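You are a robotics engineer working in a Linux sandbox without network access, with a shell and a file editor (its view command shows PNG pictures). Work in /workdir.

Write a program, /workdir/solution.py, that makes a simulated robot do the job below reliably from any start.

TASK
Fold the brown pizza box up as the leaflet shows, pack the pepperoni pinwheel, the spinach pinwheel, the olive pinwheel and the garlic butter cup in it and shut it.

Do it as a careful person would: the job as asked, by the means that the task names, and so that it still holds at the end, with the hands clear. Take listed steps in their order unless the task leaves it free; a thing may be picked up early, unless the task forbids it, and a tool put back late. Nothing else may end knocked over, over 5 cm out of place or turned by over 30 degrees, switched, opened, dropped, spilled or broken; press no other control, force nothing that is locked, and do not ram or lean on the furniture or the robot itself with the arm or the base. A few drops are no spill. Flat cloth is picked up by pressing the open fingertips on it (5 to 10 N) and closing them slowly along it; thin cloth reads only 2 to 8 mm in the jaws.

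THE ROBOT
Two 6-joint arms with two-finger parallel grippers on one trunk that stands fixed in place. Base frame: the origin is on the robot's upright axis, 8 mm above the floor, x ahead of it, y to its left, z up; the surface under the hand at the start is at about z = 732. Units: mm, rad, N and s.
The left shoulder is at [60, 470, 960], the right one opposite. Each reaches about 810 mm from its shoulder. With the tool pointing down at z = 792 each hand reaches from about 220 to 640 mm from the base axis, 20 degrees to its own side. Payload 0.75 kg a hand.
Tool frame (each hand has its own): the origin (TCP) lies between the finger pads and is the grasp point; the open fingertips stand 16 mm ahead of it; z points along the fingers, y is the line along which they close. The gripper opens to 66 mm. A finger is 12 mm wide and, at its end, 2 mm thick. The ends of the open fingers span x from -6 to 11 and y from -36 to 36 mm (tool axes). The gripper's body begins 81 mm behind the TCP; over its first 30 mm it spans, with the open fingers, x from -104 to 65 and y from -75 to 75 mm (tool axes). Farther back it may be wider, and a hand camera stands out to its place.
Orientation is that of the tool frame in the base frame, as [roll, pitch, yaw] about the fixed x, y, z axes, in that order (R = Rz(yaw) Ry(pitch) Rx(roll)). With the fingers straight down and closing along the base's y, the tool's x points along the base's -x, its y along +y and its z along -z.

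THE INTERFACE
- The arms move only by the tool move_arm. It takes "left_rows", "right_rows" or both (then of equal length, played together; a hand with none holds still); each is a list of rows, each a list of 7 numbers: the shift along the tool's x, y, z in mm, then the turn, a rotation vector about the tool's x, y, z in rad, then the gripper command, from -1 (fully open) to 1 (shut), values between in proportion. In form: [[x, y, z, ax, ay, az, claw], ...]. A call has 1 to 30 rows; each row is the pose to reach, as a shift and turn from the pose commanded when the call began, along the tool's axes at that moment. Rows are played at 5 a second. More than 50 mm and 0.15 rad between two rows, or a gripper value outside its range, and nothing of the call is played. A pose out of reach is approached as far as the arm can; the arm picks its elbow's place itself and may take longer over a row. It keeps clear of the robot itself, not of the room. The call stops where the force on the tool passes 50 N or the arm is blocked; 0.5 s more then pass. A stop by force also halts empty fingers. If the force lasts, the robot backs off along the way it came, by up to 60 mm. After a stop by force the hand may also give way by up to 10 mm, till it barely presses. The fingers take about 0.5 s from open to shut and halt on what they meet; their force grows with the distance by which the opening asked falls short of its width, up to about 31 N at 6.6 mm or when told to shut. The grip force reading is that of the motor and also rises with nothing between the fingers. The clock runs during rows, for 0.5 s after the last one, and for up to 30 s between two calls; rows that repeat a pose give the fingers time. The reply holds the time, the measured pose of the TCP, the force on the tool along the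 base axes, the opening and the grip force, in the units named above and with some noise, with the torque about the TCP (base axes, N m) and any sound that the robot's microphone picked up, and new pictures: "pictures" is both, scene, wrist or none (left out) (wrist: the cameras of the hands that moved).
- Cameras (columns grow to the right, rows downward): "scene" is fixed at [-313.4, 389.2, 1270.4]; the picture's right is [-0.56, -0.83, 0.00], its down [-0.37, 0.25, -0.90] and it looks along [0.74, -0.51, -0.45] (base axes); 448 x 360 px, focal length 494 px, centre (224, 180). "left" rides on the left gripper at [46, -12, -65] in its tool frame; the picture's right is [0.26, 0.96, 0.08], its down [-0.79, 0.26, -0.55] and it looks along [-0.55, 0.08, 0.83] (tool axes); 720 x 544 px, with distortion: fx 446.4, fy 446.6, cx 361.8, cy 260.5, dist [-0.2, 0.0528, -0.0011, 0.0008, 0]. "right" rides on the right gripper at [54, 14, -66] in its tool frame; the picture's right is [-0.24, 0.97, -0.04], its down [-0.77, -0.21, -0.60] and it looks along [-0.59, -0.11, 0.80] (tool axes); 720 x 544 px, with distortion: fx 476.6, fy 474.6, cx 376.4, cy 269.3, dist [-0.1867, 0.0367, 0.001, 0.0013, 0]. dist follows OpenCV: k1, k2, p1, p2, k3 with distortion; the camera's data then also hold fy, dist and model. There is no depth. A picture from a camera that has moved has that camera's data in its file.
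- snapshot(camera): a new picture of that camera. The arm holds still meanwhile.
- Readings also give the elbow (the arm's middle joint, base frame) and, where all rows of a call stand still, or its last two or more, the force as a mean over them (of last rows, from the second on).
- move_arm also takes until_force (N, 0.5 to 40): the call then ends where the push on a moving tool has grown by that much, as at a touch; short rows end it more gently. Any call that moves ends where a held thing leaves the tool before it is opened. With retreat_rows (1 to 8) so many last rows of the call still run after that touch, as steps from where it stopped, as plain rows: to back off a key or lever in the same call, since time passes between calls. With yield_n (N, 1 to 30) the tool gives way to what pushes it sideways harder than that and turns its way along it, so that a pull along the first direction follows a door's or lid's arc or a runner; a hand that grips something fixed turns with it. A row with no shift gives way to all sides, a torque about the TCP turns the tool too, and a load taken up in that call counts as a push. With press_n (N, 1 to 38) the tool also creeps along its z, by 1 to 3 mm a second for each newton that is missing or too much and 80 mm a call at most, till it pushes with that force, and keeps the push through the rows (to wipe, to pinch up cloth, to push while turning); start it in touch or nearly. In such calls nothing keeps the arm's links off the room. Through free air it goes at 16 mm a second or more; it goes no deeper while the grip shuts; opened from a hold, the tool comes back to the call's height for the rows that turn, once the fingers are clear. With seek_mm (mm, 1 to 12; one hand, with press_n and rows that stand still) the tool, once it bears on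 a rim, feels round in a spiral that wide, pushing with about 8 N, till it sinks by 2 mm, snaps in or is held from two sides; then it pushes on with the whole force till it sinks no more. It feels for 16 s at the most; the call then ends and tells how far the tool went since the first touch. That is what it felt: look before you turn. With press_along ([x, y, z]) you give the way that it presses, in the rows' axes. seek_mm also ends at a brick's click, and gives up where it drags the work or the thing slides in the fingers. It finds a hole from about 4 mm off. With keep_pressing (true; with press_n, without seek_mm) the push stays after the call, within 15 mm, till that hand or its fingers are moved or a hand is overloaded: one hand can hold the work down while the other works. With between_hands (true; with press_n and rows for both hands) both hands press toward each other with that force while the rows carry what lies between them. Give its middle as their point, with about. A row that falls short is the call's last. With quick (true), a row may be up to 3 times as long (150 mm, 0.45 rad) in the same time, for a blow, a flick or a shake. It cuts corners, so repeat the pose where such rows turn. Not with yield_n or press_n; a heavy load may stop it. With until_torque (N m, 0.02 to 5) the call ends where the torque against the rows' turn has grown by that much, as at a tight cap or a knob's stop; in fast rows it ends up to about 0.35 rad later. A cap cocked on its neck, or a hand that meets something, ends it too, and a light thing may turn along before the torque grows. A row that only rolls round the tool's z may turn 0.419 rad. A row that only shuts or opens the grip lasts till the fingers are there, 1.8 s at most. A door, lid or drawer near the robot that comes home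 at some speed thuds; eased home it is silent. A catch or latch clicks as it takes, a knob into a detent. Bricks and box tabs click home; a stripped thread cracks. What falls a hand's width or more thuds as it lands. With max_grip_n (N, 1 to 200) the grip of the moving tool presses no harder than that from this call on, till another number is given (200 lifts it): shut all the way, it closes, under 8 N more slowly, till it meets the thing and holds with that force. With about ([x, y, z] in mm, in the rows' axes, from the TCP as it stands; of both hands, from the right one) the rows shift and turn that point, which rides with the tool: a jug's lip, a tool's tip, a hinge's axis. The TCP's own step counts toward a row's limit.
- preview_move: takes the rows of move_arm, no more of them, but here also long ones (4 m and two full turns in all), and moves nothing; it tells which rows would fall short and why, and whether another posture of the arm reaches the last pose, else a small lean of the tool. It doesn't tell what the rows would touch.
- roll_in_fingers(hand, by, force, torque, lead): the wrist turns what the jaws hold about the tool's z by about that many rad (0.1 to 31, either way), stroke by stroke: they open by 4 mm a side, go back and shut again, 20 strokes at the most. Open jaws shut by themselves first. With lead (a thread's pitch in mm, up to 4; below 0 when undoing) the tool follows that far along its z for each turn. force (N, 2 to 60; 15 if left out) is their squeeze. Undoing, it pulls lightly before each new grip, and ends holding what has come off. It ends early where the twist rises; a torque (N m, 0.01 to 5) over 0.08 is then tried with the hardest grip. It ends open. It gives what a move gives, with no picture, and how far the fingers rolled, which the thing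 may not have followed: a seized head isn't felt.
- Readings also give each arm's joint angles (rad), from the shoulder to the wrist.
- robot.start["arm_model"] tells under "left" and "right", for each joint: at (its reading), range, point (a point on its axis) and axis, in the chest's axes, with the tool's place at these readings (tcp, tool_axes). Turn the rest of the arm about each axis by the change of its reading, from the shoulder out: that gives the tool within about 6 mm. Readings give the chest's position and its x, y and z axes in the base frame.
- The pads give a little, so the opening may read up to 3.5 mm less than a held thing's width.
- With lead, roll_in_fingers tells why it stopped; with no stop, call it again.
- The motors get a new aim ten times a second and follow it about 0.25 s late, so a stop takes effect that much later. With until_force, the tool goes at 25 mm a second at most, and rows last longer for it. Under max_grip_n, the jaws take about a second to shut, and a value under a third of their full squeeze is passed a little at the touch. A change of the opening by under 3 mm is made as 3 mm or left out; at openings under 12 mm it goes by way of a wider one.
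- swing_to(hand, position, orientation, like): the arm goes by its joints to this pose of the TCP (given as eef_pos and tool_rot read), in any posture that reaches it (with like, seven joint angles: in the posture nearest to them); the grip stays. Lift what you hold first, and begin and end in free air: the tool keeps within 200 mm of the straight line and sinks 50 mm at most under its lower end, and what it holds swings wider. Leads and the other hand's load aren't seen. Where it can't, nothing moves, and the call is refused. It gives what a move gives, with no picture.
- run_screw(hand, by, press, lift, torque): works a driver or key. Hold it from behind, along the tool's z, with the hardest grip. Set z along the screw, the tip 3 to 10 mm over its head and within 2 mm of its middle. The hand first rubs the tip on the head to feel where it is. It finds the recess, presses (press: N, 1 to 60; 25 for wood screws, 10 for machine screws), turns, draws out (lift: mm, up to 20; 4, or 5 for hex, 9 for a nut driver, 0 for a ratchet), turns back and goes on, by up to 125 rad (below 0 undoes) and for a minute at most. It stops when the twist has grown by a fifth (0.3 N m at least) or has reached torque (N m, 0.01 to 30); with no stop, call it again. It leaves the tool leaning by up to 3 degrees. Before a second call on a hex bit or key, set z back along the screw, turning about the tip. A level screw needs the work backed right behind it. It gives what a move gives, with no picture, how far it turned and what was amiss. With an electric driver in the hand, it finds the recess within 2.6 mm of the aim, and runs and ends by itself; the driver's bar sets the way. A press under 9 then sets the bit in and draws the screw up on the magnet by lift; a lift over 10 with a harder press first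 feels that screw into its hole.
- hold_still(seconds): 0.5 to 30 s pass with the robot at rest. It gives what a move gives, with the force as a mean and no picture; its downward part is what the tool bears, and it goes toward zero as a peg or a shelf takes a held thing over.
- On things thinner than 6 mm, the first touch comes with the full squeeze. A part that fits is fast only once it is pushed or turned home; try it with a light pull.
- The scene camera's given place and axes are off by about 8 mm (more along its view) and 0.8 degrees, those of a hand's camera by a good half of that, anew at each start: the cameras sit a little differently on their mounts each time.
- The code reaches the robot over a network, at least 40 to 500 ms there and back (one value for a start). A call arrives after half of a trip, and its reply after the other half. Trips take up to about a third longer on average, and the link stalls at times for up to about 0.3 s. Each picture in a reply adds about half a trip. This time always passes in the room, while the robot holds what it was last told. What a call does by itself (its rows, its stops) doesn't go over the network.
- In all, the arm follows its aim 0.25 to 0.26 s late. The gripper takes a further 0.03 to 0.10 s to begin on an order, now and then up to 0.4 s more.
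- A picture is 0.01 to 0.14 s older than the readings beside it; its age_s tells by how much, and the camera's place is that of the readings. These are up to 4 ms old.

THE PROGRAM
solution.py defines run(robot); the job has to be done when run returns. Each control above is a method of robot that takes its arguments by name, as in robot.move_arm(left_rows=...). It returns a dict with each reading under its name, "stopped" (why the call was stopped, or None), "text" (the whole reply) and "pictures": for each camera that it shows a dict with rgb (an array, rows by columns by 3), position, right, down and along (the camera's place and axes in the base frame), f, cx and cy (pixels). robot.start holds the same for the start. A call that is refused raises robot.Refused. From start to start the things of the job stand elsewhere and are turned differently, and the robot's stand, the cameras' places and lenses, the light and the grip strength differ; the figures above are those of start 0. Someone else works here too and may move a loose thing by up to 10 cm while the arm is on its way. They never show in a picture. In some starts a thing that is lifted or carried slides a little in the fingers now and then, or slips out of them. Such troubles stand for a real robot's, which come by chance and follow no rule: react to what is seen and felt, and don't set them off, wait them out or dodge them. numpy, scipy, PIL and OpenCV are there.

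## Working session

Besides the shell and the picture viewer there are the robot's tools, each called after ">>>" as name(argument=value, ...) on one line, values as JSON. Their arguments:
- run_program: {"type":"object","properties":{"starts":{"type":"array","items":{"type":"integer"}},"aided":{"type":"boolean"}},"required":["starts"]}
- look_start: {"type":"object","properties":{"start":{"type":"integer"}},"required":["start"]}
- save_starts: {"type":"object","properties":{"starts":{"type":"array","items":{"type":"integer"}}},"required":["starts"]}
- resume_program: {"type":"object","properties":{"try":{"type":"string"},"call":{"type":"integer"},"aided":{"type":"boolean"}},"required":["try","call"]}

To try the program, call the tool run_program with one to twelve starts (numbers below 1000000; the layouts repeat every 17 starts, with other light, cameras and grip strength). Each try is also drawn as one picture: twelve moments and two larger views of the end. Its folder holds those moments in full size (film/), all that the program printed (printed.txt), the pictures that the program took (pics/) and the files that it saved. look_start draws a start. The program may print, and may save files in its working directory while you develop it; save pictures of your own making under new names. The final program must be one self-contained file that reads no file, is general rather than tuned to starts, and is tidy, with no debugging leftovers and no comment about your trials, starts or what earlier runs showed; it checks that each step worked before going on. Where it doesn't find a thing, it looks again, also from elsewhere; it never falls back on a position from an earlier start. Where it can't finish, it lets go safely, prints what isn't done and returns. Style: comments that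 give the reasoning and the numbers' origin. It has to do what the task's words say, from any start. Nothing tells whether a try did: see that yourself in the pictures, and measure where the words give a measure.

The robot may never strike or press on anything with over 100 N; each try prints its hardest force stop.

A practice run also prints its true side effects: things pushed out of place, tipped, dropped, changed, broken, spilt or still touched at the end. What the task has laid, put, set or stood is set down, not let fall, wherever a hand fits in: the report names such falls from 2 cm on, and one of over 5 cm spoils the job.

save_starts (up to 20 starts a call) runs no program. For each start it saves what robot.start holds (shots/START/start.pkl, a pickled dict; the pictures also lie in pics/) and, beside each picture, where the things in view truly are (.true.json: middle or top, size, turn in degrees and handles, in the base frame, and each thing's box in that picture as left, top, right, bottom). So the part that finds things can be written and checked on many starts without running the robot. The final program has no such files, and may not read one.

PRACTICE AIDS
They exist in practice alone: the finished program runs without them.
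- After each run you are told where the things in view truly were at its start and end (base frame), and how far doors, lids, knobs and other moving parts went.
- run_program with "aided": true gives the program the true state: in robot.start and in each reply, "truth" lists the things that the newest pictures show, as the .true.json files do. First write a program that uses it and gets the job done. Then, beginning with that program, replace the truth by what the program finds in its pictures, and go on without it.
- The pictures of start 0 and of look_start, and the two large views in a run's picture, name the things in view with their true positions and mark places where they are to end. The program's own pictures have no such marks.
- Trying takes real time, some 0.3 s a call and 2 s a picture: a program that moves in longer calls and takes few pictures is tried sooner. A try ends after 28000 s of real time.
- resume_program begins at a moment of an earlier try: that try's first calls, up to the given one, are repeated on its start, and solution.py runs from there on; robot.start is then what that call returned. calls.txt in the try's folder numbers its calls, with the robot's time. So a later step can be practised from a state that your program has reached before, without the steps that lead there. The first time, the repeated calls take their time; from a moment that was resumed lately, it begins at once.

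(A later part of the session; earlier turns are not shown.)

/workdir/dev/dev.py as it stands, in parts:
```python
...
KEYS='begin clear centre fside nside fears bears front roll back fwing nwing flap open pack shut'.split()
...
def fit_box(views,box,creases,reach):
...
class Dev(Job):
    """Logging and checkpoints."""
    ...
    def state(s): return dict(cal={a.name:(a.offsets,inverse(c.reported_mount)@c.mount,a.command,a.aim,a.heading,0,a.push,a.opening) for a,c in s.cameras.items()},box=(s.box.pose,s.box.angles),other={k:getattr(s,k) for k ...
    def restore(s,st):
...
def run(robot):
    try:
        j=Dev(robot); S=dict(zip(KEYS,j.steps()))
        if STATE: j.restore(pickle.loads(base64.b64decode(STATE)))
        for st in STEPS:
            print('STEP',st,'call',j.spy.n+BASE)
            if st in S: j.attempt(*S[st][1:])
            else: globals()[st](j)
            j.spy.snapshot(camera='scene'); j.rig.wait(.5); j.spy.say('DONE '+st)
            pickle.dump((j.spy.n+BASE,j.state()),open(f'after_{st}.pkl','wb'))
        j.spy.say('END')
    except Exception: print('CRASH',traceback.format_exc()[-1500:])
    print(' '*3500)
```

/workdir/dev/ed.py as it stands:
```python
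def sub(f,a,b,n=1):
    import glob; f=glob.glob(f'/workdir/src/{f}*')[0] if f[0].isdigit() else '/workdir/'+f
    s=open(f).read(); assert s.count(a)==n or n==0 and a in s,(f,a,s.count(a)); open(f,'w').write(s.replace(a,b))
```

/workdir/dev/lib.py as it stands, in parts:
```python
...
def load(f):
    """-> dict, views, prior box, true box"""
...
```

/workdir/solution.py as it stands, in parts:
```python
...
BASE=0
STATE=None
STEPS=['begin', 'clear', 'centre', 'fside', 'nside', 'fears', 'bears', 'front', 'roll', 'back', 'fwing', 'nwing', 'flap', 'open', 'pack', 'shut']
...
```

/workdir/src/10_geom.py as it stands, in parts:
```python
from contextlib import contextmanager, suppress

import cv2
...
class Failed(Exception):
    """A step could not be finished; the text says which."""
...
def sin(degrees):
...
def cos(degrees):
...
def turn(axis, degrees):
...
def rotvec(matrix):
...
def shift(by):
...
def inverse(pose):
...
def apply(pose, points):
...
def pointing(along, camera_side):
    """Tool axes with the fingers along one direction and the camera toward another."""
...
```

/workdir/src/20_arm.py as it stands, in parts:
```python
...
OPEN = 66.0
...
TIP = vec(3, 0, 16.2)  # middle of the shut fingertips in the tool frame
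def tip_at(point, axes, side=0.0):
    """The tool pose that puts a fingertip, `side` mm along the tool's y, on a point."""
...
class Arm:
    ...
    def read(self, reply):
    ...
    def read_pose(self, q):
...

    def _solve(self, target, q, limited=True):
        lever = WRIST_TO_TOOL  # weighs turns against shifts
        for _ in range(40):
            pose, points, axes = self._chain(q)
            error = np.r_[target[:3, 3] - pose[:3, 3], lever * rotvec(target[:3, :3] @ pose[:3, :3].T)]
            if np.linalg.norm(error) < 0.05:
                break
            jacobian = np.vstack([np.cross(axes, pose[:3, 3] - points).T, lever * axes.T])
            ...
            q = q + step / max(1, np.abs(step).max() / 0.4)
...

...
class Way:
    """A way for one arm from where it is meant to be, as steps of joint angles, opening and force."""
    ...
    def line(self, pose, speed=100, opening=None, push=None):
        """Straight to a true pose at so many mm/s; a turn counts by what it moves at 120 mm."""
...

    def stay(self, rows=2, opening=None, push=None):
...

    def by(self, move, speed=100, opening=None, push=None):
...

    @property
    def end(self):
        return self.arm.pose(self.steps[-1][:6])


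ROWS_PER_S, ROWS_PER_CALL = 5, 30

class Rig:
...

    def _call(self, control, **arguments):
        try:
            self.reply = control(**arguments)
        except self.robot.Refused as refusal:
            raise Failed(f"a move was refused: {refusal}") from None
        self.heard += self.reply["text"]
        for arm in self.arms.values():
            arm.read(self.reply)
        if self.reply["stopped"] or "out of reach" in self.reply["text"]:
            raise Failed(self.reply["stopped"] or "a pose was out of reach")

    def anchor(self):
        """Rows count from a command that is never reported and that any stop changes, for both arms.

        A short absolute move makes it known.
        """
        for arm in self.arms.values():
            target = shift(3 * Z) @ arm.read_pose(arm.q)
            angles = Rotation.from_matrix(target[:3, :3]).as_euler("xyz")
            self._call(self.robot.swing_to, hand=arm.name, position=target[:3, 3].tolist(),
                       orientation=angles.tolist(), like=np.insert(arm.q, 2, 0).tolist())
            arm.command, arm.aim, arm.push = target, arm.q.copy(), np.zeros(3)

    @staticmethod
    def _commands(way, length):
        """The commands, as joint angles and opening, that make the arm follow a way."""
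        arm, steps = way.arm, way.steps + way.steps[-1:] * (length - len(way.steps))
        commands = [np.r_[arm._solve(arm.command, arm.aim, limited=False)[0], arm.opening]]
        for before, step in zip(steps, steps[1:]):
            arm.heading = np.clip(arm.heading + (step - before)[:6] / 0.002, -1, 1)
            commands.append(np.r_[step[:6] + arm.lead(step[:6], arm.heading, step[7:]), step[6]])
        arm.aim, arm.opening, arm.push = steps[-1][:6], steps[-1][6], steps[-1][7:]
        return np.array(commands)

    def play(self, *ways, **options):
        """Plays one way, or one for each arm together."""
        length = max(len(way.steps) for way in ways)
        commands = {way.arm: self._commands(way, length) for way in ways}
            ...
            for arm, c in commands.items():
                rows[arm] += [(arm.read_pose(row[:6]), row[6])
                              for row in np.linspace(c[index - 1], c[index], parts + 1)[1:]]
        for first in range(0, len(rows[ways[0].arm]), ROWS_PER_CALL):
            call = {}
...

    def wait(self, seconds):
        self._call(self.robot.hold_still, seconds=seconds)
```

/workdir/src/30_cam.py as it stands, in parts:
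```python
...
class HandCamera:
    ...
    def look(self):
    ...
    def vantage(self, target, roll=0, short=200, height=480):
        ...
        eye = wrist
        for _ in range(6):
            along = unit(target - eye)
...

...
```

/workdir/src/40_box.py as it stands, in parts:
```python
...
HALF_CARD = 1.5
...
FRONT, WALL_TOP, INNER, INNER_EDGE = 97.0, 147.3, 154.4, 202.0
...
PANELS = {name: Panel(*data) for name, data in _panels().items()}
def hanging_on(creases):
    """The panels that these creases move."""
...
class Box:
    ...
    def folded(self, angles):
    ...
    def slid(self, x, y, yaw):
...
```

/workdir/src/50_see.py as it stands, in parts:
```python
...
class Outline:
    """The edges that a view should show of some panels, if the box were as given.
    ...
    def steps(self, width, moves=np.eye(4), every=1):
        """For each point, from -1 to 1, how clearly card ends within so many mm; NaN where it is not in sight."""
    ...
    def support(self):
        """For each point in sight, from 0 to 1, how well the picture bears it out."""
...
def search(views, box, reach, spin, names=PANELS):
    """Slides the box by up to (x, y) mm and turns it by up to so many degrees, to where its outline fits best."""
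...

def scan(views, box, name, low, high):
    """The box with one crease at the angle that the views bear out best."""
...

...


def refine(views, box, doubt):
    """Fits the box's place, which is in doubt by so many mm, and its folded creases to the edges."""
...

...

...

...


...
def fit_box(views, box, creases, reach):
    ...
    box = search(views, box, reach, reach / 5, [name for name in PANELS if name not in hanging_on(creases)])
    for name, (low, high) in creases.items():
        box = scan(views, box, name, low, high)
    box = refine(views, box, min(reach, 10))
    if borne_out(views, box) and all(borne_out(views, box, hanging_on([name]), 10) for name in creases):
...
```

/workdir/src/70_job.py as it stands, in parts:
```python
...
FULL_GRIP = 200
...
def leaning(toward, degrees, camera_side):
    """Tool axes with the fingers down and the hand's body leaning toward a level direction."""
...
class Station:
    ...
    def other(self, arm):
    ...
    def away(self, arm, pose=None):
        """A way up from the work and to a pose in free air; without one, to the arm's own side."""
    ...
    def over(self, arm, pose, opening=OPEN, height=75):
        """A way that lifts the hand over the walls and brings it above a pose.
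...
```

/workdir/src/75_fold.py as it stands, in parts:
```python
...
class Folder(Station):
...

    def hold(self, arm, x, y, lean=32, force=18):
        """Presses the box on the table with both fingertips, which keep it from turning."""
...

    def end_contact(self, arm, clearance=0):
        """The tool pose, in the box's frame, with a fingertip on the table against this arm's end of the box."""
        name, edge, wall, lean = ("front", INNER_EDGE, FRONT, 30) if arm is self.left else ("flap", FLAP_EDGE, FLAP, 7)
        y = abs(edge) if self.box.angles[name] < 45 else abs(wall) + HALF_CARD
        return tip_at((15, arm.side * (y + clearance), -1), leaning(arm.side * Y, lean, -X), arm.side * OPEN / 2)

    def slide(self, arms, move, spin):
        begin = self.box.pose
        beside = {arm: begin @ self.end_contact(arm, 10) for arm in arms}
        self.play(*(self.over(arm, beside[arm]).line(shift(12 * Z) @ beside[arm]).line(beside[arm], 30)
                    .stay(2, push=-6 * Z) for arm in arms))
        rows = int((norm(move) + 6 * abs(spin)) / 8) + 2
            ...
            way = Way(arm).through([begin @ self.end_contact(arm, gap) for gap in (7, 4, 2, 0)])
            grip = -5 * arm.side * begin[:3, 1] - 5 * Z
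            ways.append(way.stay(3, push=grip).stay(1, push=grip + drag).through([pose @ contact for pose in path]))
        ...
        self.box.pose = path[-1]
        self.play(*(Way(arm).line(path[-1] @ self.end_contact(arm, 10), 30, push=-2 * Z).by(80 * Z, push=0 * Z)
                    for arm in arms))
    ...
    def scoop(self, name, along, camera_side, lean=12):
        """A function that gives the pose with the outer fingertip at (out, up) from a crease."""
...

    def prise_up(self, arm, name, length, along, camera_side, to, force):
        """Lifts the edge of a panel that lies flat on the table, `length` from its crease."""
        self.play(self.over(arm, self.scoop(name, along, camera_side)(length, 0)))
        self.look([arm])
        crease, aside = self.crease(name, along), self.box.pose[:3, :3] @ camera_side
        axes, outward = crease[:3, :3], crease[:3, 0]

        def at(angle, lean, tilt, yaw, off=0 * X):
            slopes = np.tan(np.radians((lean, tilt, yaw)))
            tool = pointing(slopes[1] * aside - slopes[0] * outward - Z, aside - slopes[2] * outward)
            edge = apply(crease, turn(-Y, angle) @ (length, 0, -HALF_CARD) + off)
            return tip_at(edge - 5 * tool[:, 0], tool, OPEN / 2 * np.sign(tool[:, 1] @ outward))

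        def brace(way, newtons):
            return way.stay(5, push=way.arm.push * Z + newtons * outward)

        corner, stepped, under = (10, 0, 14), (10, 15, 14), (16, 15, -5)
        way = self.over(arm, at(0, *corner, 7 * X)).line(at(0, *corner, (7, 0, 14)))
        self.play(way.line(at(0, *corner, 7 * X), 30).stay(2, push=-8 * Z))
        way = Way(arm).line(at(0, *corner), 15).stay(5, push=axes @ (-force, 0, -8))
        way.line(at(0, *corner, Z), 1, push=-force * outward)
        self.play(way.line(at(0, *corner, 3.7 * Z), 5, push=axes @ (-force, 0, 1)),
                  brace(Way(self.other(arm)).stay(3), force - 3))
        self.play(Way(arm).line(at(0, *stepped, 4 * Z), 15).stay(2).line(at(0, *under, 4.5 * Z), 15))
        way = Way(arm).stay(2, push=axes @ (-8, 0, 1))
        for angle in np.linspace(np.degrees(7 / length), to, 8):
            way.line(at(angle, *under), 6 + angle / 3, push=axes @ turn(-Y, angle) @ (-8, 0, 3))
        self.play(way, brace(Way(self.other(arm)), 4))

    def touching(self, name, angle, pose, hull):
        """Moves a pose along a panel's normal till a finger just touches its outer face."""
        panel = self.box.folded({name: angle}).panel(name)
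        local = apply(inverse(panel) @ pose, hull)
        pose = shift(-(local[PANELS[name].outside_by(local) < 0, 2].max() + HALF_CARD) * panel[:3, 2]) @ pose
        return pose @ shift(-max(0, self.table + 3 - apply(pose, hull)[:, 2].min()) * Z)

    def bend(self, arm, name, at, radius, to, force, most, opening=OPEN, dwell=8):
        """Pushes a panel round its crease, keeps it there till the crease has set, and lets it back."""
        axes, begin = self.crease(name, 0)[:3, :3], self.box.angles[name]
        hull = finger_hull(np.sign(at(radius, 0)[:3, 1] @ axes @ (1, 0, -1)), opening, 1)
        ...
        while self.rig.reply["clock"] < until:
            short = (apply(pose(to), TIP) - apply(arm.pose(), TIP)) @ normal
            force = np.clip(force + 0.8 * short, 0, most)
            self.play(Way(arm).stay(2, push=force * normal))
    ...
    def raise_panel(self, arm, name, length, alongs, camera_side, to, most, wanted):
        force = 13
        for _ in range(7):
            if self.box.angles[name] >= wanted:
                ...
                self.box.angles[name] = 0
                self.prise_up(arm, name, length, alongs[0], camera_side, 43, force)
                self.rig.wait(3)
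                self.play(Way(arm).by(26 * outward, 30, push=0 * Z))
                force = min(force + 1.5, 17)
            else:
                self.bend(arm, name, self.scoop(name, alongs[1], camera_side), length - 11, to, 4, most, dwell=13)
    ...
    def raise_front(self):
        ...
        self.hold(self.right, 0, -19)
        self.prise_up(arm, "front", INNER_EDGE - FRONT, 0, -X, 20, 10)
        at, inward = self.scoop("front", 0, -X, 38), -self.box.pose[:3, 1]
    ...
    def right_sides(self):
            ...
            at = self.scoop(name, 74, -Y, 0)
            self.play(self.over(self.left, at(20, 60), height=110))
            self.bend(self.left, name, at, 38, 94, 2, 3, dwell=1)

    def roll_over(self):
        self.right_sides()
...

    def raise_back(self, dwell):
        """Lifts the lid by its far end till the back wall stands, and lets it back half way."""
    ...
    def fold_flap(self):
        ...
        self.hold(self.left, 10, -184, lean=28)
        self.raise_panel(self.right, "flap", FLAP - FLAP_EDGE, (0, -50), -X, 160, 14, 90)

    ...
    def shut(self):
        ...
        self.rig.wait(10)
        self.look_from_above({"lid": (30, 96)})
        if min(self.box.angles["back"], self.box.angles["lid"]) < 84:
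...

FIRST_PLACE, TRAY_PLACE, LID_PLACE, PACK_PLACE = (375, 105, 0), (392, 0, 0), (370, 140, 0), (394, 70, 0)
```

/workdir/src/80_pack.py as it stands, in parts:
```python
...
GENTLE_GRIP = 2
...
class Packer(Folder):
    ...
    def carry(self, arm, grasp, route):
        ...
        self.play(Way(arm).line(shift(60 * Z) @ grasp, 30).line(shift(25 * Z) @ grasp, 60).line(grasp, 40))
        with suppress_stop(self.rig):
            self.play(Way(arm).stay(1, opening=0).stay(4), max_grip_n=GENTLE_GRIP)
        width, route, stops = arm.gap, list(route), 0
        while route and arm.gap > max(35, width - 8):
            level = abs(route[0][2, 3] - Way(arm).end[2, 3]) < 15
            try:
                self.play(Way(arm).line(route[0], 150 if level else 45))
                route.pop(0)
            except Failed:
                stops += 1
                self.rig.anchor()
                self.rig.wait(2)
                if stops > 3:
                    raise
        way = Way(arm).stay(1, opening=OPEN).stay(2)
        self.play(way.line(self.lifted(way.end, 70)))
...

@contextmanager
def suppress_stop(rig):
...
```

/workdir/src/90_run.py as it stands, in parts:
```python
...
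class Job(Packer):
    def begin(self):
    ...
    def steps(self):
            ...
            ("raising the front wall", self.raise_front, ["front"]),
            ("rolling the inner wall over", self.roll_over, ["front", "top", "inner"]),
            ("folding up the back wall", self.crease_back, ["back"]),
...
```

```bash
cd /workdir && ./seg 047_107 353 364 170 'look|away'; echo; ./seg 047_107 391 399 200 ; ./seg 047_107 433 438 200; echo; ./seg 047_107 299 324 150 bend; echo;  ./seg 047_102 313 335 150 bend; echo; ./seg 047_116 330 343 150 bend
```

```text
[353 947s] P raise_back:1233 r[1 -195 193] d[0.3 1.3 2.7] F[5 6 -0] g66/0.0 | 374 140 751 yaw -0 front=89 top=88 inner=92 back=54 lid=2 flap=1 fS=89 fBE=87 nS=89 nBE=87
[354 954s] P crease_back:1245 r[-1 -355 2] d[-0.7 0.1 -1.8] F[-5 -6 4] g66/0.0 | 374 139 751 yaw -0 back=2 lid=-3 fBE=82 nBE=83
[356 972s] P crease_back:1248 r[-1 -354 87] d[-1 0.9 2.3] F[-1 -0 -3] g66/0.0 | 
[358 974s] DONE back | 
STEP fwing call 358
[359 978s] P hold:978 l[-26 -191 74] d[-0.7 1.4 1] F[1 -0 2] g65/0.0 | 
[361] L hold:979 n108 0.93 e[0.3 -2.3 -0.1] fBE:87/82 nBE:92/83
[362 984s] P hold:981 l[-26 -192 2] d[-0.6 0.3 -1.8] F[1 0 26] g65/0.3 | 374 140 755 yaw 0 tilt 2 
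[363 989s] P prise_up:1042 r[95 -263 75] d[-1 -0.6 1.7] F[2 2 3] g66/0.1 | 
[364] L prise_up:1043 n57 1.00 e[1.6 -2 -0.3] fBE:87/82 nBE:92/83

[392 1053s] P move_box:1019 l[15 80 73] d[0.3 -0.3 -0.2] F[2 -1 3] g65/0.1 r[14 -349 74] d[-0.7 -0.5 0.4] F[1 1 2] g66/0.0 | 376 139 751 yaw -1 front=89 top=88 back=2 lid=-1 flap=1 fS=89 fBE=82 fW=89 
[394] L move_box:1020 n112 0.93 e[2 -2.6 0.4] fBE:87/82 fW:94/89 nBE:92/83
[395 1058s] P slide:992 l[15 81 15] d[0.1 1.4 -0.6] F[-1 1 12] g65/0.0 r[14 -349 1] d[-1.4 -1.1 -1.7] F[0 1 8] g66/0.0 | inner=92
[396 1063s] P slide:1004 l[7 102 15] d[-1.2 -0.7 -0.4] F[5 -1 1] g65/0.1 r[72 -299 2] d[0.1 1.5 -1.2] F[-6 -8 1] g66/0.2 | 376 170 752 yaw 9 back=3 lid=-3
[397 1066s] P slide:1006 l[17 80 94] d[1.9 0.5 -1.2] F[0 0 -2] g65/0.2 r[15 -347 85] d[-0.4 1 2.4] F[-2 -0 -4] g66/0.1 | 376 170 751 yaw 9 
[399] L move_box:1023 n119 0.93 e[2.8 -2.2 0.2] fBE:87/82 nBE:92/83
[434 1152s] P move_box:1019 l[16 80 74] d[0.7 -0 0.1] F[1 0 2] g65/0.0 r[16 -348 73] d[0.8 0.4 -0] F[2 1 3] g66/0.1 | 370 170 751 yaw 10 front=89 top=88 back=3 lid=-1 flap=1 fS=89 fBE=82 fW=89 nS=89 n
[436] L move_box:1020 n113 0.91 e[3.7 -2.8 0.7] fS:93/89 fBE:86/82 fW:95/89 nBE:92/83
[437 1157s] P slide:992 l[14 82 15] d[-1.2 2 -0.7] F[-4 4 17] g65/0.1 r[14 -348 1] d[-1.3 0.4 -1.6] F[2 3 7] g66/0.0 | 370 170 752 yaw 10 inner=92 lid=-2
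# 438 ['stopped in row 9 (left hand): the force on the tool passed its limit at 53 N (the readings are from after the stop); the commanded pose is now the measured one']
[438 1160s] P slide:1004 l[16 78 15] d[-43.3 12.7 -0.6] F[-2 1 5] g65/0.1 r[14 -346 1] d[30.1 -9.9 -2.4] F[-2 -1 7] g66/0.0 | 370 170 752 yaw 10 tilt 1 
TROUBLE 438 stopped in row 9 (left hand): the force on the tool passed its limit at 53 N (the readings are from after the stop); the commanded pose is now the measured one [('attempt', 1518), ('fold_f

[300 778s] P right_sides:1172 l[78 73 110] d[-0.5 -0.8 1.9] F[0 1 2] g66/0.0 | 392 -1 751 yaw 0 front=49 top=1 inner=1 fS=77 fFE=82 fBE=82 nS=79 nFE=8
[304 788s] P right_sides:1172 l[-77 73 110] d[0.7 -0.6 1.4] F[4 -6 -2] g66/0.2 | 391 0 751 yaw 0 fS=85
[309 807s] P roll_over:1187 l[2 121 82] d[1.5 1.7 -0.3] F[-4 6 -0] g47/0.0 | 392 -1 751 yaw -0 front=88 top=4 inner=3 fS=82 fFE=89 nS=83 nFE=89
[310 812s] P roll_over:1194 l[3 76 46] d[3.3 -4.3 18.2] F[-9 12 20] g39/0.2 | front=91 top=46 inner=56 fS=85 fFE=104 nS=85 nFE=104
[311 815s] P roll_over:1195 r[1 -88 72] d[0.4 1 2.9] F[6 4 -2] g66/0.1 | 392 -2 751 yaw -0 top=62 inner=65 fS=86 fFE=94 nS=86 nFE=94
[312 819s] P roll_over:1197 l[-0 86 2] d[-0.3 0.8 -2.4] F[-4 7 5] g30/1.5 | 391 2 751 yaw 0 front=90 top=82 inner=75 fS=89 fFE=91 nS=89 nFE=91
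[313 822s] P roll_over:1198 l[1 92 8] d[1.1 -1.5 1.7] F[4 -7 -3] g8/30.0 | 393 0 754 yaw 0 tilt 2 top=66 inner=114 back=1 fS=88 fFE=90 nS=88 nFE=90
[314 825s] P roll_over:1201 l[0 94 19] d[0.3 0.4 -1] F[5 -8 -3] g8/33.4 | 391 2 766 yaw 0 tilt 1 top=73 inner=107 back=-2
[315 829s] P roll_over:1202 l[-1 96 3] d[-1.4 2.1 -3.1] F[-4 6 12] g9/10.2 | 390 3 751 yaw -0 top=74
[316 832s] P roll_over:1201 l[0 94 22] d[0.4 0.4 2.2] F[-0 -0 -0] g8/33.4 | 390 1 752 yaw 0 inner=106
[317 836s] P roll_over:1202 l[1 93 7] d[1.5 -0.7 1] F[0 -1 14] g9/9.0 | 391 0 751 yaw -0 top=80 inner=101 fS=89 nS=89
[318 839s] P roll_over:1201 l[1 93 22] d[0.9 -0.6 1.6] F[-1 1 -0] g8/33.1 | 390 0 752 yaw 0 top=78 inner=102
[319 842s] P roll_over:1202 l[2 92 9] d[2.1 -1.8 3] F[2 -4 14] g9/8.6 | 392 -1 751 yaw -0 top=80 inner=100
[320 845s] P roll_over:1205 l[2 93 88] d[2.2 -0.5 2.2] F[-0 -0 -3] g40/0.0 | 392 0 751 yaw -0 top=79
# 321 ['heard: click, click']
[322 855s] P roll_over:1208 l[1 92 51] d[0.5 -0.5 -1.5] F[3 -4 22] g40/0.1 | top=88 inner=92
[323 857s] P roll_over:1209 l[1 91 94] d[1.2 -1.2 1.3] F[0 -0 -4] g40/0.1 | 391 1 751 yaw -0 front=89
[324 863s] P view_from:907 l[-138 175 265] d[-1.2 0.4 0.3] F[4 -5 1] g65/0.1 | 

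[314 836s] P right_sides:1172 l[79 72 110] d[0.9 -2 1.2] F[2 -2 3] g66/0.1 | 390 2 733 yaw 1 front=50 top=1 inner=1 fS=77 fFE=82 fBE=82 nS=79 nFE=81 n
[318 846s] P right_sides:1172 l[-77 74 112] d[0.6 -0.1 3] F[6 -7 -1] g66/0.1 | 388 3 733 yaw 1 fS=84
[323 866s] P roll_over:1187 l[-0 120 82] d[-0.1 0.6 -0.2] F[-5 6 0] g47/0.1 | front=88 top=4 inner=3 fS=82 fFE=89 nS=83 nFE=89 nBE=83
[324 871s] P roll_over:1194 l[1 78 42] d[0.9 -2.5 14.1] F[-12 13 19] g37/0.1 | front=91 top=36 inner=73 fS=83 fFE=97 nS=84 nFE=98
[325 874s] P roll_over:1195 r[3 -89 70] d[-0.8 2.4 1.2] F[4 5 -3] g66/0.0 | top=48 inner=78 fS=85 fFE=94 nS=85 nFE=94
[326 878s] P roll_over:1197 l[-1 86 2] d[-1.1 1.6 -3.1] F[-4 7 4] g30/1.6 | 388 6 733 yaw 1 front=90 top=53 inner=102 fS=87 fFE=91 nS=87 nFE=91
[327 880s] P roll_over:1198 l[-0 94 5] d[-0.4 0.4 -1] F[6 -8 -4] g8/32.8 | 388 5 738 yaw 1 tilt 1 front=91 top=58 inner=122 fS=88 fFE=90 nS=88 nFE=90
[328 883s] P roll_over:1201 l[-0 93 19] d[-0.2 -0.6 -1.3] F[6 -8 -3] g8/32.2 | 388 4 754 yaw 1 tilt 2 front=90 inner=121 back=-3 lid=-1
[329 887s] P roll_over:1202 l[-4 97 0] d[-3.9 4 -5.8] F[-2 2 8] g9/9.4 | 384 9 733 yaw 1 top=60 inner=120
[330 890s] P roll_over:1201 l[-3 95 19] d[-2.5 1.8 -0.8] F[4 -5 -4] g8/33.3 | 386 7 755 yaw 0 tilt 1 top=58 inner=121 back=-2 fBE=81
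[331 894s] P roll_over:1202 l[-4 98 -1] d[-4.1 4.8 -7.3] F[1 -0 9] g9/10.8 | 384 10 733 yaw 1 top=60 inner=120
[332 897s] P roll_over:1201 l[-2 96 18] d[-2.1 2.7 -2.2] F[2 -1 -5] g8/31.3 | 386 8 752 yaw 1 top=59 inner=121
[333 901s] P roll_over:1202 l[-4 98 -1] d[-4.2 4.9 -7] F[-1 2 8] g9/10.0 | 384 10 733 yaw 1 top=60 inner=120
[334 904s] P roll_over:1205 l[-1 97 80] d[-1.3 3.8 -6.3] F[2 0 -7] g43/17.2 | 388 28 794 yaw 2 tilt 11 front=78 top=32 inner=90 back=2 lid=2 fS=91 fFE
# 335 ['stopped in row 12 (left hand): the arm was blocked; the commanded pose is now the measured one']
[335 908s] P roll_over:1208 l[-17 81 105] d[-17.4 -10.8 51.5] F[-0 0 1] g44/31.3 | 373 11 806 yaw 15 tilt 24 front=65 top=9 inner=111 back=11 lid=7 fS
TROUBLE 335 stopped in row 12 (left hand): the arm was blocked; the commanded pose is now the measured one [('attempt', 1518), ('roll_over', 1208), ('

[331 792s] P right_sides:1172 l[77 73 110] d[-0.6 -1.3 1.9] F[2 -1 3] g66/0.0 | 392 2 746 yaw 0 front=50 top=3 inner=1 fS=77 fFE=81 fBE=83 nS=79 nFE=8
[335 802s] P right_sides:1172 l[-76 75 109] d[1.6 1.1 0.1] F[5 -7 -0] g66/0.0 | 391 3 746 yaw 1 front=49 fS=84 fFE=82
[340 820s] P roll_over:1187 l[1 121 82] d[1.1 2 -0.1] F[-4 5 1] g45/0.1 | front=86 top=5 inner=3 fS=82 fFE=89 nS=83 nFE=89
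[341 824s] P roll_over:1194 l[2 77 44] d[1.8 -2.7 16.3] F[-11 14 20] g39/0.0 | front=91 top=37 inner=66 fS=83 fFE=98 nFE=100
[342 827s] P roll_over:1195 r[0 -95 71] d[-1.4 -0 1.8] F[5 4 -2] g66/0.0 | top=46 inner=75 fS=84 fFE=94 nS=84 nFE=94
# 343 ['stopped in row 14 (left hand): the held thing left the tool; the commanded pose is now the measured one']
[343 831s] P roll_over:1197 l[1 84 5] d[0.7 -0.7 -0.3] F[1 -1 2] g30/1.2 | 390 4 746 yaw 1 front=90 top=49 inner=106 fS=86 fFE=90 nS=87 nFE=90 nBE=84
TROUBLE 343 stopped in row 14 (left hand): the held thing left the tool; the commanded pose is now the measured one [('attempt', 1518), ('roll_over', 
```

```bash
cd /workdir
for s in 102 107 116; do ./seg 047_$s 0 999 200 | grep -E "prise_up:10(6[0-9])" | sed -E 's/^\[([0-9]+) [0-9]+s\] P prise_up:([0-9]+) [lr]\[[^]]*\] (d\[[^]]*\] F\[[^]]*\])[^|]*\|( [0-9]+ -?[0-9]+ [0-9]+ yaw -?[0-9]+)?/\1 \3/' | paste - - - | cut -c1-210; done
```

```text
126 d[-1.4 4.1 0.6] F[15 2 -4] fS=8	127 d[-0 4.5 -2.9] F[4 8 1] fS=6	128 d[-0.3 4.4 -2.7] F[16 -1 -2] fS=44
167 d[1.7 2.8 -3.9] F[-14 5 -6] nS=1	168 d[1.1 3.3 -4.2] F[-10 1 -4] nS=3	169 d[-0 3.5 -5.2] F[-7 1 -5] nS=38
276 d[-3 -0.9 -2.5] F[-0 12 -4] top=1 inner=1	277 d[-3 -15.8 6.9] F[6 -5 -4] 	278 d[-2.4 -12.7 4.6] F[-1 1 -4] 
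304 d[-2.5 -1 -2.8] F[-0 14 -5] front=2	305 d[-1.4 -1 -0] F[6 8 -3] top=3 inner=2	306 d[-0.9 -5.2 3.1] F[-3 8 -3] front=12 top=13 inner=12
135 d[-1.8 2.2 0.3] F[16 2 -4] fS=4	136 d[-0.5 2.8 -1.1] F[6 8 -0] 	137 d[-0.1 5.1 -3] F[18 -1 -1] fS=38
178 d[2.9 3.7 -0.9] F[-12 3 -5] nS=3	179 d[2.7 4.1 -1.9] F[-8 -0 -6] nS=4	180 d[-1.5 4.1 -7.2] F[-9 2 -6] nS=34
290 d[-0.3 -0.4 -1.2] F[-0 12 -4] front=2	291 d[0.7 0 -0] F[6 8 -3] top=2 inner=2	292 d[1.6 -3.8 4.1] F[0 8 -2] front=11 top=12 inner=12
346 d[-1.9 0.9 -0.2] F[-1 -12 -5] lid=1	347 d[0.8 0.5 1.3] F[3 -9 -3] 	348 d[0.7 0.7 3.5] F[-2 -9 -3] back=1 lid=4
366 d[-2.4 -2.3 1.2] F[14 -3 -4] tilt 2 fW=7	367 d[-1 -2.6 -1.9] F[5 -8 -0] fW=5	368 d[0.1 -3.5 -3] F[16 2 -4] tilt 2 fW=38
408 d[0.2 -1.7 -2.2] F[-13 -4 -6] tilt 3 nW=3	409 d[1.3 -3.2 -2] F[-9 -0 -5] tilt 3 nW=6	410 d[-1.3 -3.4 -4.7] F[-7 -1 -8] nW=37
467 d[-1.3 -1.8 -2] F[-2 -18 -4] tilt 3 flap=4	468 d[0.5 -1.5 -0.6] F[7 -13 -3] tilt 3 flap=8	469 d[0.4 1.7 1.6] F[1 -8 -2] tilt 3 flap=48
507 d[-3.4 3.6 0.9] F[-3 -11 -3] back=5 flap=96	508 d[0.6 4.5 2.5] F[4 -6 -3] back=4	509 d[2.1 6.2 5.9] F[1 -6 -3] back=10
165 d[-1.5 1.9 0.1] F[18 -1 -4] fS=8	166 d[-0 2.8 -1.3] F[5 7 0] fS=7	167 d[-0.1 2.9 -2.9] F[18 -2 -2] fS=44
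208 d[0.8 2.2 -4.1] F[-12 0 -6] nS=3	209 d[0.2 2.8 -2.9] F[-10 1 -6] nS=5	210 d[-1.7 3.3 -5.9] F[-8 2 -5] nS=39
321 d[-3 0.2 -2.8] F[-1 15 -4] top=1 inner=1	322 d[-1.1 1.4 -2.5] F[5 10 -4] top=2 inner=2	323 d[-0.8 -3.1 3.7] F[-1 9 -0] front=10 top=14 inner=14
```

```bash
cd /workdir && python3 - <<'E'
exec(open('/workdir/dev/ed.py').read())
def between(f,a,b,new):
    import glob; f=glob.glob(f'/workdir/src/{f}*')[0]; s=open(f).read(); i=s.index(a); j=s.index(b,i+1); open(f,'w').write(s[:i]+new+s[j:])
open('/workdir/dev/ed.py','a').write('''def between(f,a,b,new):
    import glob; f=glob.glob(f'/workdir/src/{f}*')[0]; s=open(f).read(); i=s.index(a); j=s.index(b,i+1); open(f,'w').write(s[:i]+new+s[j:])
''')
sub('10','from contextlib import contextmanager, suppress\n','import itertools\nimport re\nfrom contextlib import suppress\n')
between('20','    def _call(self','    @staticmethod','''    def _call(self, control, **arguments):
        """Makes one call. Where the robot stopped since it thinks a held thing gone, this gives that row."""
        try:
            self.reply = control(**arguments)
        except self.robot.Refused as refusal:
            raise Failed(f"a move was refused: {refusal}") from None
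        self.heard += self.reply["text"]
        for arm in self.arms.values():
            arm.read(self.reply)
        stop = self.reply["stopped"] or ""
        if "left the tool" in stop:
            return int((re.findall(r"row (\\d+)", stop) or [1])[0])
        if stop or "out of reach" in self.reply["text"]:
            raise Failed(stop or "a pose was out of reach")
        return None

    def _set_commands(self):
        """Rows count from a command that is never reported and that any stop changes, for both arms.

        A short absolute move makes it known again.
        """
        for _ in range(3):
            if not any([self._call(self.robot.swing_to, hand=arm.name, position=arm.command[:3, 3].tolist(),
                                   orientation=Rotation.from_matrix(arm.command[:3, :3]).as_euler("xyz").tolist(),
                                   like=np.insert(arm.q, 2, 0).tolist()) for arm in self.arms.values()]):
                return
        raise Failed("the arms keep stopping")

    def anchor(self):
        """Begins afresh from where the arms are, without any push."""
        for arm in self.arms.values():
            arm.command = shift(3 * Z) @ arm.read_pose(arm.q)
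        self._set_commands()
        for arm in self.arms.values():
            arm.aim, arm.push = arm.q.copy(), np.zeros(3)

''')
between('20','        for first in range(0, len(rows[ways','    def wait','''        while rows[ways[0].arm]:
            call = {}
            for arm in rows:
                back = inverse(arm.command)
                call[arm.name + "_rows"] = [
                    np.r_[(back @ pose)[:3, 3], rotvec((back @ pose)[:3, :3]), 1 - 2 * opening / OPEN].tolist()
                    for pose, opening in rows[arm][:ROWS_PER_CALL]]
            stopped_at = self._call(self.robot.move_arm, **call, **options)
            for arm in rows:
                played, rows[arm] = rows[arm][:stopped_at or ROWS_PER_CALL], rows[arm][stopped_at or ROWS_PER_CALL:]
                arm.command = played[-1][0]
            if stopped_at and is_lost():
                self.anchor()
                return
            if stopped_at:
                self._set_commands()

''')
sub('20','def play(self, *ways, **options):','def play(self, *ways, is_lost=lambda: False, **options):')
sub('20','(arm.read_pose(row[:6]), row[6])','(arm.read_pose(row[:6]), np.clip(row[6], 0, OPEN))')
sub('20','''        self._call(self.robot.hold_still, seconds=seconds)
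''','''        if self._call(self.robot.hold_still, seconds=seconds):
            self._set_commands()
''')
between('80','        with suppress_stop','        way = Way(arm).stay(1, opening=OPEN)','''        self.play(Way(arm).stay(1, opening=0).stay(4), max_grip_n=GENTLE_GRIP)
        width = arm.gap

        def is_lost():
            return arm.gap < max(35, width - 6)

        for pose in route:
            if not is_lost():
                level = abs(pose[2, 3] - Way(arm).end[2, 3]) < 15
                self.play(Way(arm).line(pose, 150 if level else 45), is_lost=is_lost)
''')
s=open('/workdir/src/80_pack.py').read(); open('/workdir/src/80_pack.py','w').write(s[:s.index('@contextmanager')])
between('50','def scan(','def refine','''def scan(views, box, choices):
    """The box with some creases at those of the given angles that the views bear out best."""
    names = set(hanging_on(choices)) | {PANELS[name].parent for name in choices}
    trials = (box.folded(dict(zip(choices, angles))) for angles in itertools.product(*choices.values()))
    return max(trials, key=lambda trial: sum((Outline(view, trial, names).support() - 0.35).sum() for view in views))


''')
sub('50','''    for name, (low, high) in creases.items():
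        box = scan(views, box, name, low, high)
''','''    parents = {name: np.arange(*creases[name], 9.0) for name in creases if set(hanging_on([name])[1:]) & set(creases)}
    for name in creases.keys() - parents.keys():
        box = scan(views, box, {**parents, name: np.arange(*creases[name], 3.0)})
        if parents:
            box = scan(views, box, {each: box.angles[each] + np.arange(-6, 7, 2) for each in [*parents, name]})
''')
sub('75','''        y = abs(edge) if self.box.angles[name] < 45 else abs(wall) + HALF_CARD
        return tip_at((15, arm.side * (y + clearance), -1),''','''        y = abs(edge) if self.box.angles[name] < 45 else abs(wall) + HALF_CARD
        z = 9 if y == FRONT + HALF_CARD else -1
        return tip_at((15, arm.side * (y + clearance), z),''')
sub('75','''                    .stay(2, push=-6 * Z) for arm in arms))''','''                    .stay(2, push=down[arm]) for arm in arms))''')
sub('75','''        beside = {arm: begin''','''        down = {self.left: -5 * Z * (self.box.angles["front"] < 45), self.right: -5 * Z}
        beside = {arm: begin''')
sub('75','grip = -5 * arm.side * begin[:3, 1] - 5 * Z','grip = down[arm] - 5 * arm.side * begin[:3, 1]')
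sub('75','30, push=-2 * Z).by(80','30, push=down[arm] / 3).by(80')
between('75','    def prise_up(','    def touching','''    def prise_up(self, arm, name, length, along, camera_side, to, force):
        """Lifts the edge of a panel that lies flat on the table, `length` from its crease."""
        for more in (0, 1.5, 3, 4.5, 4.5):
            self.play(self.over(arm, self.scoop(name, along, camera_side)(length, 0)))
            self.look([arm])
            if self.walk_under(arm, self.crease(name, along), length, camera_side, to, force + more):
                return
        raise Failed(f"the finger keeps slipping off the {name}")

    def walk_under(self, arm, crease, length, camera_side, to, force):
        axes, outward, aside = crease[:3, :3], crease[:3, 0], self.box.pose[:3, :3] @ camera_side
        holder = self.other(arm)

        def at(angle, lean, tilt, yaw, off=0 * X):
            slopes = np.tan(np.radians((lean, tilt, yaw)))
            tool = pointing(slopes[1] * aside - slopes[0] * outward - Z, aside - slopes[2] * outward)
            edge = apply(crease, turn(-Y, angle) @ (length, 0, -HALF_CARD) + off)
            return tip_at(edge - 5 * tool[:, 0], tool, OPEN / 2 * np.sign(tool[:, 1] @ outward))

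        def brace(newtons):
            return Way(holder).stay(3).stay(5, push=holder.push * Z + newtons * outward)

        corner, stepped, under = (10, 0, 14), (10, 15, 14), (16, 15, -5)
        way = self.over(arm, at(0, *corner, 7 * X)).line(at(0, *corner, (7, 0, 14)))
        self.play(way.line(at(0, *corner, 7 * X), 30).stay(2, push=-8 * Z))
        way = Way(arm).line(at(0, *corner), 15).stay(5, push=axes @ (-force, 0, -8))
        way.line(at(0, *corner, Z), 1, push=-force * outward)
        self.play(way.line(at(0, *corner, 3.7 * Z), 5, push=axes @ (-force, 0, 1)), brace(force - 3))
        self.play(Way(arm).line(at(0, *stepped, 4 * Z), 15).stay(2).line(at(0, *under, 4.5 * Z), 15))
        if self.lag(arm) @ outward > 9:
            self.play(Way(arm).by(20 * Z, 30, push=0 * Z), brace(0))
            return False
        way = Way(arm).stay(2, push=axes @ (-8, 0, 1))
        for angle in np.linspace(np.degrees(7 / length), to, 8):
            way.line(at(angle, *under), 6 + angle / 3, push=axes @ turn(-Y, angle) @ (-8, 0, 3))
        self.play(way, brace(4))
        return True

''')
sub('75','''            short = (apply(pose(to), TIP) - apply(arm.pose(), TIP)) @ normal
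            force = np.clip(force + 0.8 * short, 0, most)''','''            force = np.clip(force + 0.8 * self.lag(arm) @ normal, 0, most)''')
sub('75','self.lag(arm)','arm.lag',2)
sub('20','''    def _solve(self''','''    @property
    def lag(self):
        """From where the fingertips are to where they are meant to be."""
        return apply(self.pose(self.aim), TIP) - apply(self.pose(), TIP)

    def _solve(self''')
sub('75','''        force = 13
        for _ in range(7):''','''        for _ in range(6):''')
sub('75','camera_side, 43, force)','camera_side, 43, 13.5)')
sub('75','''                force = min(force + 1.5, 17)
''','')
sub('75','0, -X, 20, 10)','0, -X, 20, 11.5)')
sub('75','160, 14, 90)','122, 8, 66)')
between('75','    def roll_over(','    def raise_back','''    def astride(self, out, up, opening, lean):
        """The left hand astride the front wall, with its inner fingertip at (out, up) from the wall's foot."""
        crease = self.crease("front", 30)
        axes = leaning(crease[:3, 0], lean, -self.box.pose[:3, 0])
        return tip_at(apply(crease, (out, 0, up)), axes, -opening / 2 * np.sign(axes[:, 1] @ crease[:3, 0]))

    def roll_over(self):
        arm, outward = self.left, self.box.pose[:3, 1]
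        if not self.right.push.any():
            self.hold(self.right, 0, -19)
        self.right_sides()
        if self.box.angles["top"] + self.box.angles["inner"] < 60:
            path = [(86 * cos(angle), 86 * sin(angle), 46, 15) for angle in (35, 50, 60, 70, 80, 90)]
        else:
            path = [(out - 52, up + 41, OPEN, 38) for out, up in ((90, 24), (32, 24), (18, 36), (4, 44))]
        way = self.over(arm, self.astride(100, *path[0][1:]), path[0][2], 115).line(self.astride(100, *path[0][1:]))
        for point in path:
            way.line(self.astride(*point), 50)
        self.play(way, max_grip_n=FULL_GRIP)
        for angle, radius in ((60, 32), (40, 26), (20, 22), (0, 22), (-20, 28), (-40, 36)):
            out = -7 - radius * cos(angle) - HALF_CARD * sin(-angle)
            up = 51 + (radius + 3 * (angle > 0)) * sin(angle) + HALF_CARD * cos(angle)
            lean = np.interp(angle, (-50, 0), (0, 15))
            opening = (6 - out) / cos(lean) if angle < 0 else 44
            push = np.interp(angle, (0, 60), (7, 3)) * (-sin(angle) * outward - cos(angle) * Z)
            self.play(Way(arm).line(self.astride(out, up, opening, lean), 15, opening, push).stay(15 if angle == 0 else 1))
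        self.play(Way(self.right).stay(2, push=0 * Z).by(65 * Z - 20 * Y).by(-50 * Y))
        self.rig.heard = ""
        self.play(Way(arm).line(self.astride(-27, 3, 30, -7), 20, 30, -5 * Z).stay(10))
        self.play(Way(arm).stay(1, push=0 * Z).line(self.astride(-3.5, 6, 0, -5), 15, 0).stay(2))
        self.lock_tabs()

    def lock_tabs(self):
        self.box = self.box.slid(0, apply(inverse(self.box.pose) @ self.left.pose(), TIP)[1] - (FRONT - 3), 0)
        self.box.angles.update({name: 90 for name in PANELS if name.endswith(("side", "front ear", "front", "top", "inner"))})
        spot = tip_at((-70, FRONT - 5.5, 54), leaning(-X, 15, -Y))
        if "click" not in self.rig.heard:
            self.play(self.over(self.right, self.box.pose @ shift(-130 * Y) @ spot, 0, 85)
                      .line(self.box.pose @ shift(30 * Z) @ spot).stay(1))
            self.box = fit_box([self.cameras[self.right].look()], self.box, {}, 6) or self.box
            self.play(Way(self.right).line(self.box.pose @ shift(12 * Z) @ spot, 40).line(self.box.pose @ spot, 20))
            for force in (18, 25, 31, 31):
                self.play(Way(self.right).stay(6, push=-force * Z).stay(20), Way(self.left).stay(1), max_grip_n=9)
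                if "click" in self.rig.heard:
                    break
                self.play(Way(self.left).stay(1, opening=14).stay(2).stay(1, opening=0).stay(3), max_grip_n=FULL_GRIP)
            self.rig.wait(4)
        self.play(Way(self.left).stay(3, opening=OPEN).by(80 * Z + 20 * X - 12 * Y, 60), Way(self.right).stay(1),
                  max_grip_n=FULL_GRIP)
        self.play(Way(self.left).by(120 * Y))
        self.play(self.away(self.right))
        self.play(self.away(self.left))
        if "click" not in self.rig.heard:
            raise Failed("the tabs do not click into their slots")

''')
sub('75','(392, 0, 0)','(392, -30, 0)')
sub('75','''{"lid": (30, 96)}''','''{"back": (45, 91), "lid": (30, 96)}''')
sub('90','["front", "top", "inner"]','["front", "inner"]')
sub('mock',"s.rig.heard+='click'","s.rig.heard+='click'*(k.get('max_grip_n')==9)")
E
./mk all && ./mock 2>&1 | sed -n '/^fears/,/^fwing/p' | cut -c1-160
```

```text
fears
   bend:1129 fold_ear:1175 {'roll': 2.89} l:nFE
bears
   bend:1129 fold_ear:1175 {'hands': 27.24, 'leaf': 0.27} r:fBE
   bend:1133 fold_ear:1175 {'hands': 27.24}
   bend:1137 fold_ear:1175 {'hands': 27.24}
   bend:1129 fold_ear:1175 {'hands': 27.24, 'roll': 2.86} r:nBE
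   bend:1133 fold_ear:1175 {'hands': 27.24}
   bend:1137 fold_ear:1175 {'hands': 27.24}
front
   raise_front:1198 <module>:51 {'box': 7.19} l:far tab l:front l:inner l:top
roll
   right_sides:1208 roll_over:1221 {'elbow': 0.39}
   bend:1129 right_sides:1209 {'hands': 22.65} l:fS
   bend:1133 right_sides:1209 {'hands': 22.65} l:fS
   bend:1137 right_sides:1209 {'hands': 22.65} l:fS
   bend:1129 right_sides:1209 {'hands': 22.67} l:nS
   bend:1133 right_sides:1209 {'hands': 22.67} l:nS
   bend:1137 right_sides:1209 {'hands': 22.67} l:nS
   roll_over:1237 <module>:51 {'hands': 26.44} l:fFE
   lock_tabs:1248 roll_over:1241 {'hands': 16.12} l:fFE l:far tab l:front l:inner l:top
   lock_tabs:1251 roll_over:1241 {'hands': 16.12} l:fFE l:far tab l:front l:inner l:top r:front r:inner r:nFE r:top
   lock_tabs:1253 roll_over:1241 {'hands': 25.88} l:fFE l:far tab l:front l:inner l:top r:front r:inner r:nFE r:top
   lock_tabs:1258 roll_over:1241 {'hands': 6.5} l:fFE l:far tab l:front l:inner l:top r:front r:inner r:nFE r:top
   lock_tabs:1260 roll_over:1241 {'hands': 10.69} r:front r:inner r:nFE r:top
back
fwing
```

```bash
cd /workdir && python3 - <<'E'
exec(open('/workdir/dev/ed.py').read())
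between('75','''        self.play(Way(self.left).stay(3, opening=OPEN).by(80''','    def raise_back','''            self.play(Way(self.right).stay(4, push=0 * Z).by(30 * Z).stay(1).by(-130 * Y))
        locked = "click" in self.rig.heard
        self.play(Way(self.left).line(self.astride(-36, 18, OPEN, 8), 30, OPEN), max_grip_n=FULL_GRIP)
        if not locked:
            self.press(self.right, self.holding(self.right, 0, -19), 12)
        self.play(Way(self.left).by(90 * Z, 50))
        self.play(self.away(self.left))
        if not locked:
            self.box.angles["top"] = 35
            raise Failed("the tabs do not click into their slots")

''')
between('75','    def hold(','    def end_contact','''    def holding(self, arm, x, y, lean=32):
        """The pose with both fingertips on the card, which keep it from turning, and the hand leaning to its own side."""
        behind = Y * arm.side
        return self.box.pose @ tip_at((x, y, HALF_CARD + 5 * sin(lean)), leaning(behind, lean, -behind))

    def press(self, arm, pose, force):
        self.play(self.over(arm, pose).line(shift(12 * Z) @ pose).line(pose, 30).stay(2, push=-force * Z))

    def hold(self, arm, x, y, lean=32, force=18):
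        """Presses the box on the table, after a look at where it now is."""
        self.play(self.over(arm, self.holding(arm, x, y, lean)))
        self.look(self.arms)
        self.press(arm, self.holding(arm, x, y, lean), force)

''')
sub('75','leaning(-X, 15, -Y)','leaning(-X, 22, -Y)')
sub('75','(392, -30, 0)','(392, -15, 0)')
sub('75','at(20, 60), height=110','at(20, 60), height=105')
# several resume states in one build, chosen by the clock
s=open('mk').read()
s=s.replace('''    d=glob.glob(f'runs/{A[2]}*')[0]; base,st=pickle.load(open(f'{d}/after_{A[3]}.pkl','rb')); state=base64.b64encode(pickle.dumps(st)); print('resume',d,base)
''','''    state=[]
    for r,k in zip(A[2::2],A[3::2]):
        d=glob.glob('runs/'+r.replace('_','*'))[0]; b,st=pickle.load(open(f'{d}/after_{k}.pkl','rb')); print('resume',d,b)
        t=float(re.search(r' (\\d+)s\\] DONE '+k+r'\\b',open(d+'/printed.txt').read())[1]); state.append((t,b,k,base64.b64encode(pickle.dumps(st))))
''')
open('mk','w').write(s)
sub('dev/dev.py','''        j=Dev(robot); S=dict(zip(KEYS,j.steps()))
        if STATE: j.restore(pickle.loads(base64.b64decode(STATE)))
''','''        global BASE,STEPS
        if STATE: _,BASE,k,state=min(STATE,key=lambda s:abs(s[0]-robot.start['clock'])); STEPS=[s for s in STEPS if s not in KEYS or k not in KEYS or KEYS.index(s)>KEYS.index(k)]
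        j=Dev(robot); S=dict(zip(KEYS,j.steps()))
        if STATE: j.restore(pickle.loads(base64.b64decode(state)))
''')
sub('mock','b64decode(STATE)','b64decode(STATE[0][3])')
E
./mk fears-back && ./mock 2>&1 | cut -c1-160 | grep -v "hands': 2[2-9]"; ./mk all 047_102 front 047_116 front 047_107 nwing -n
```

```text
fears
Traceback (most recent call last):
  File "/workdir/./mock", line 51, in <module>
    try: S[st][1]() if st in S else globals()[st](j)
         ~~~~~~~~^^
  File "<string>", line 1550, in <lambda>
  File "<string>", line 1193, in fold_ears
  File "<string>", line 1180, in fold_ear
  File "<string>", line 1141, in bend
  File "<string>", line 1126, in pose
  File "<string>", line 1117, in touching
ValueError: zero-size array to reduction operation maximum which has no identity
resume runs/047_start102 312
resume runs/047_start116 329
resume runs/047_start107 432
```

```bash
cd /workdir && ./mk roll 047_102 front -n && ./mock 2>&1 | cut -c1-160 | grep -v "hands': 2[2-9]"; ./mk all 047_102 front 047_116 front 047_107 nwing -n
```

```text
resume runs/047_start102 312
roll
  FAILED the right hand cannot reach [311.  99. 809.] [('roll_over', 1246), ('lock_tabs', 1256), ('line', 234)]
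seconds 71.0
resume runs/047_start102 312
resume runs/047_start116 329
resume runs/047_start107 432
```

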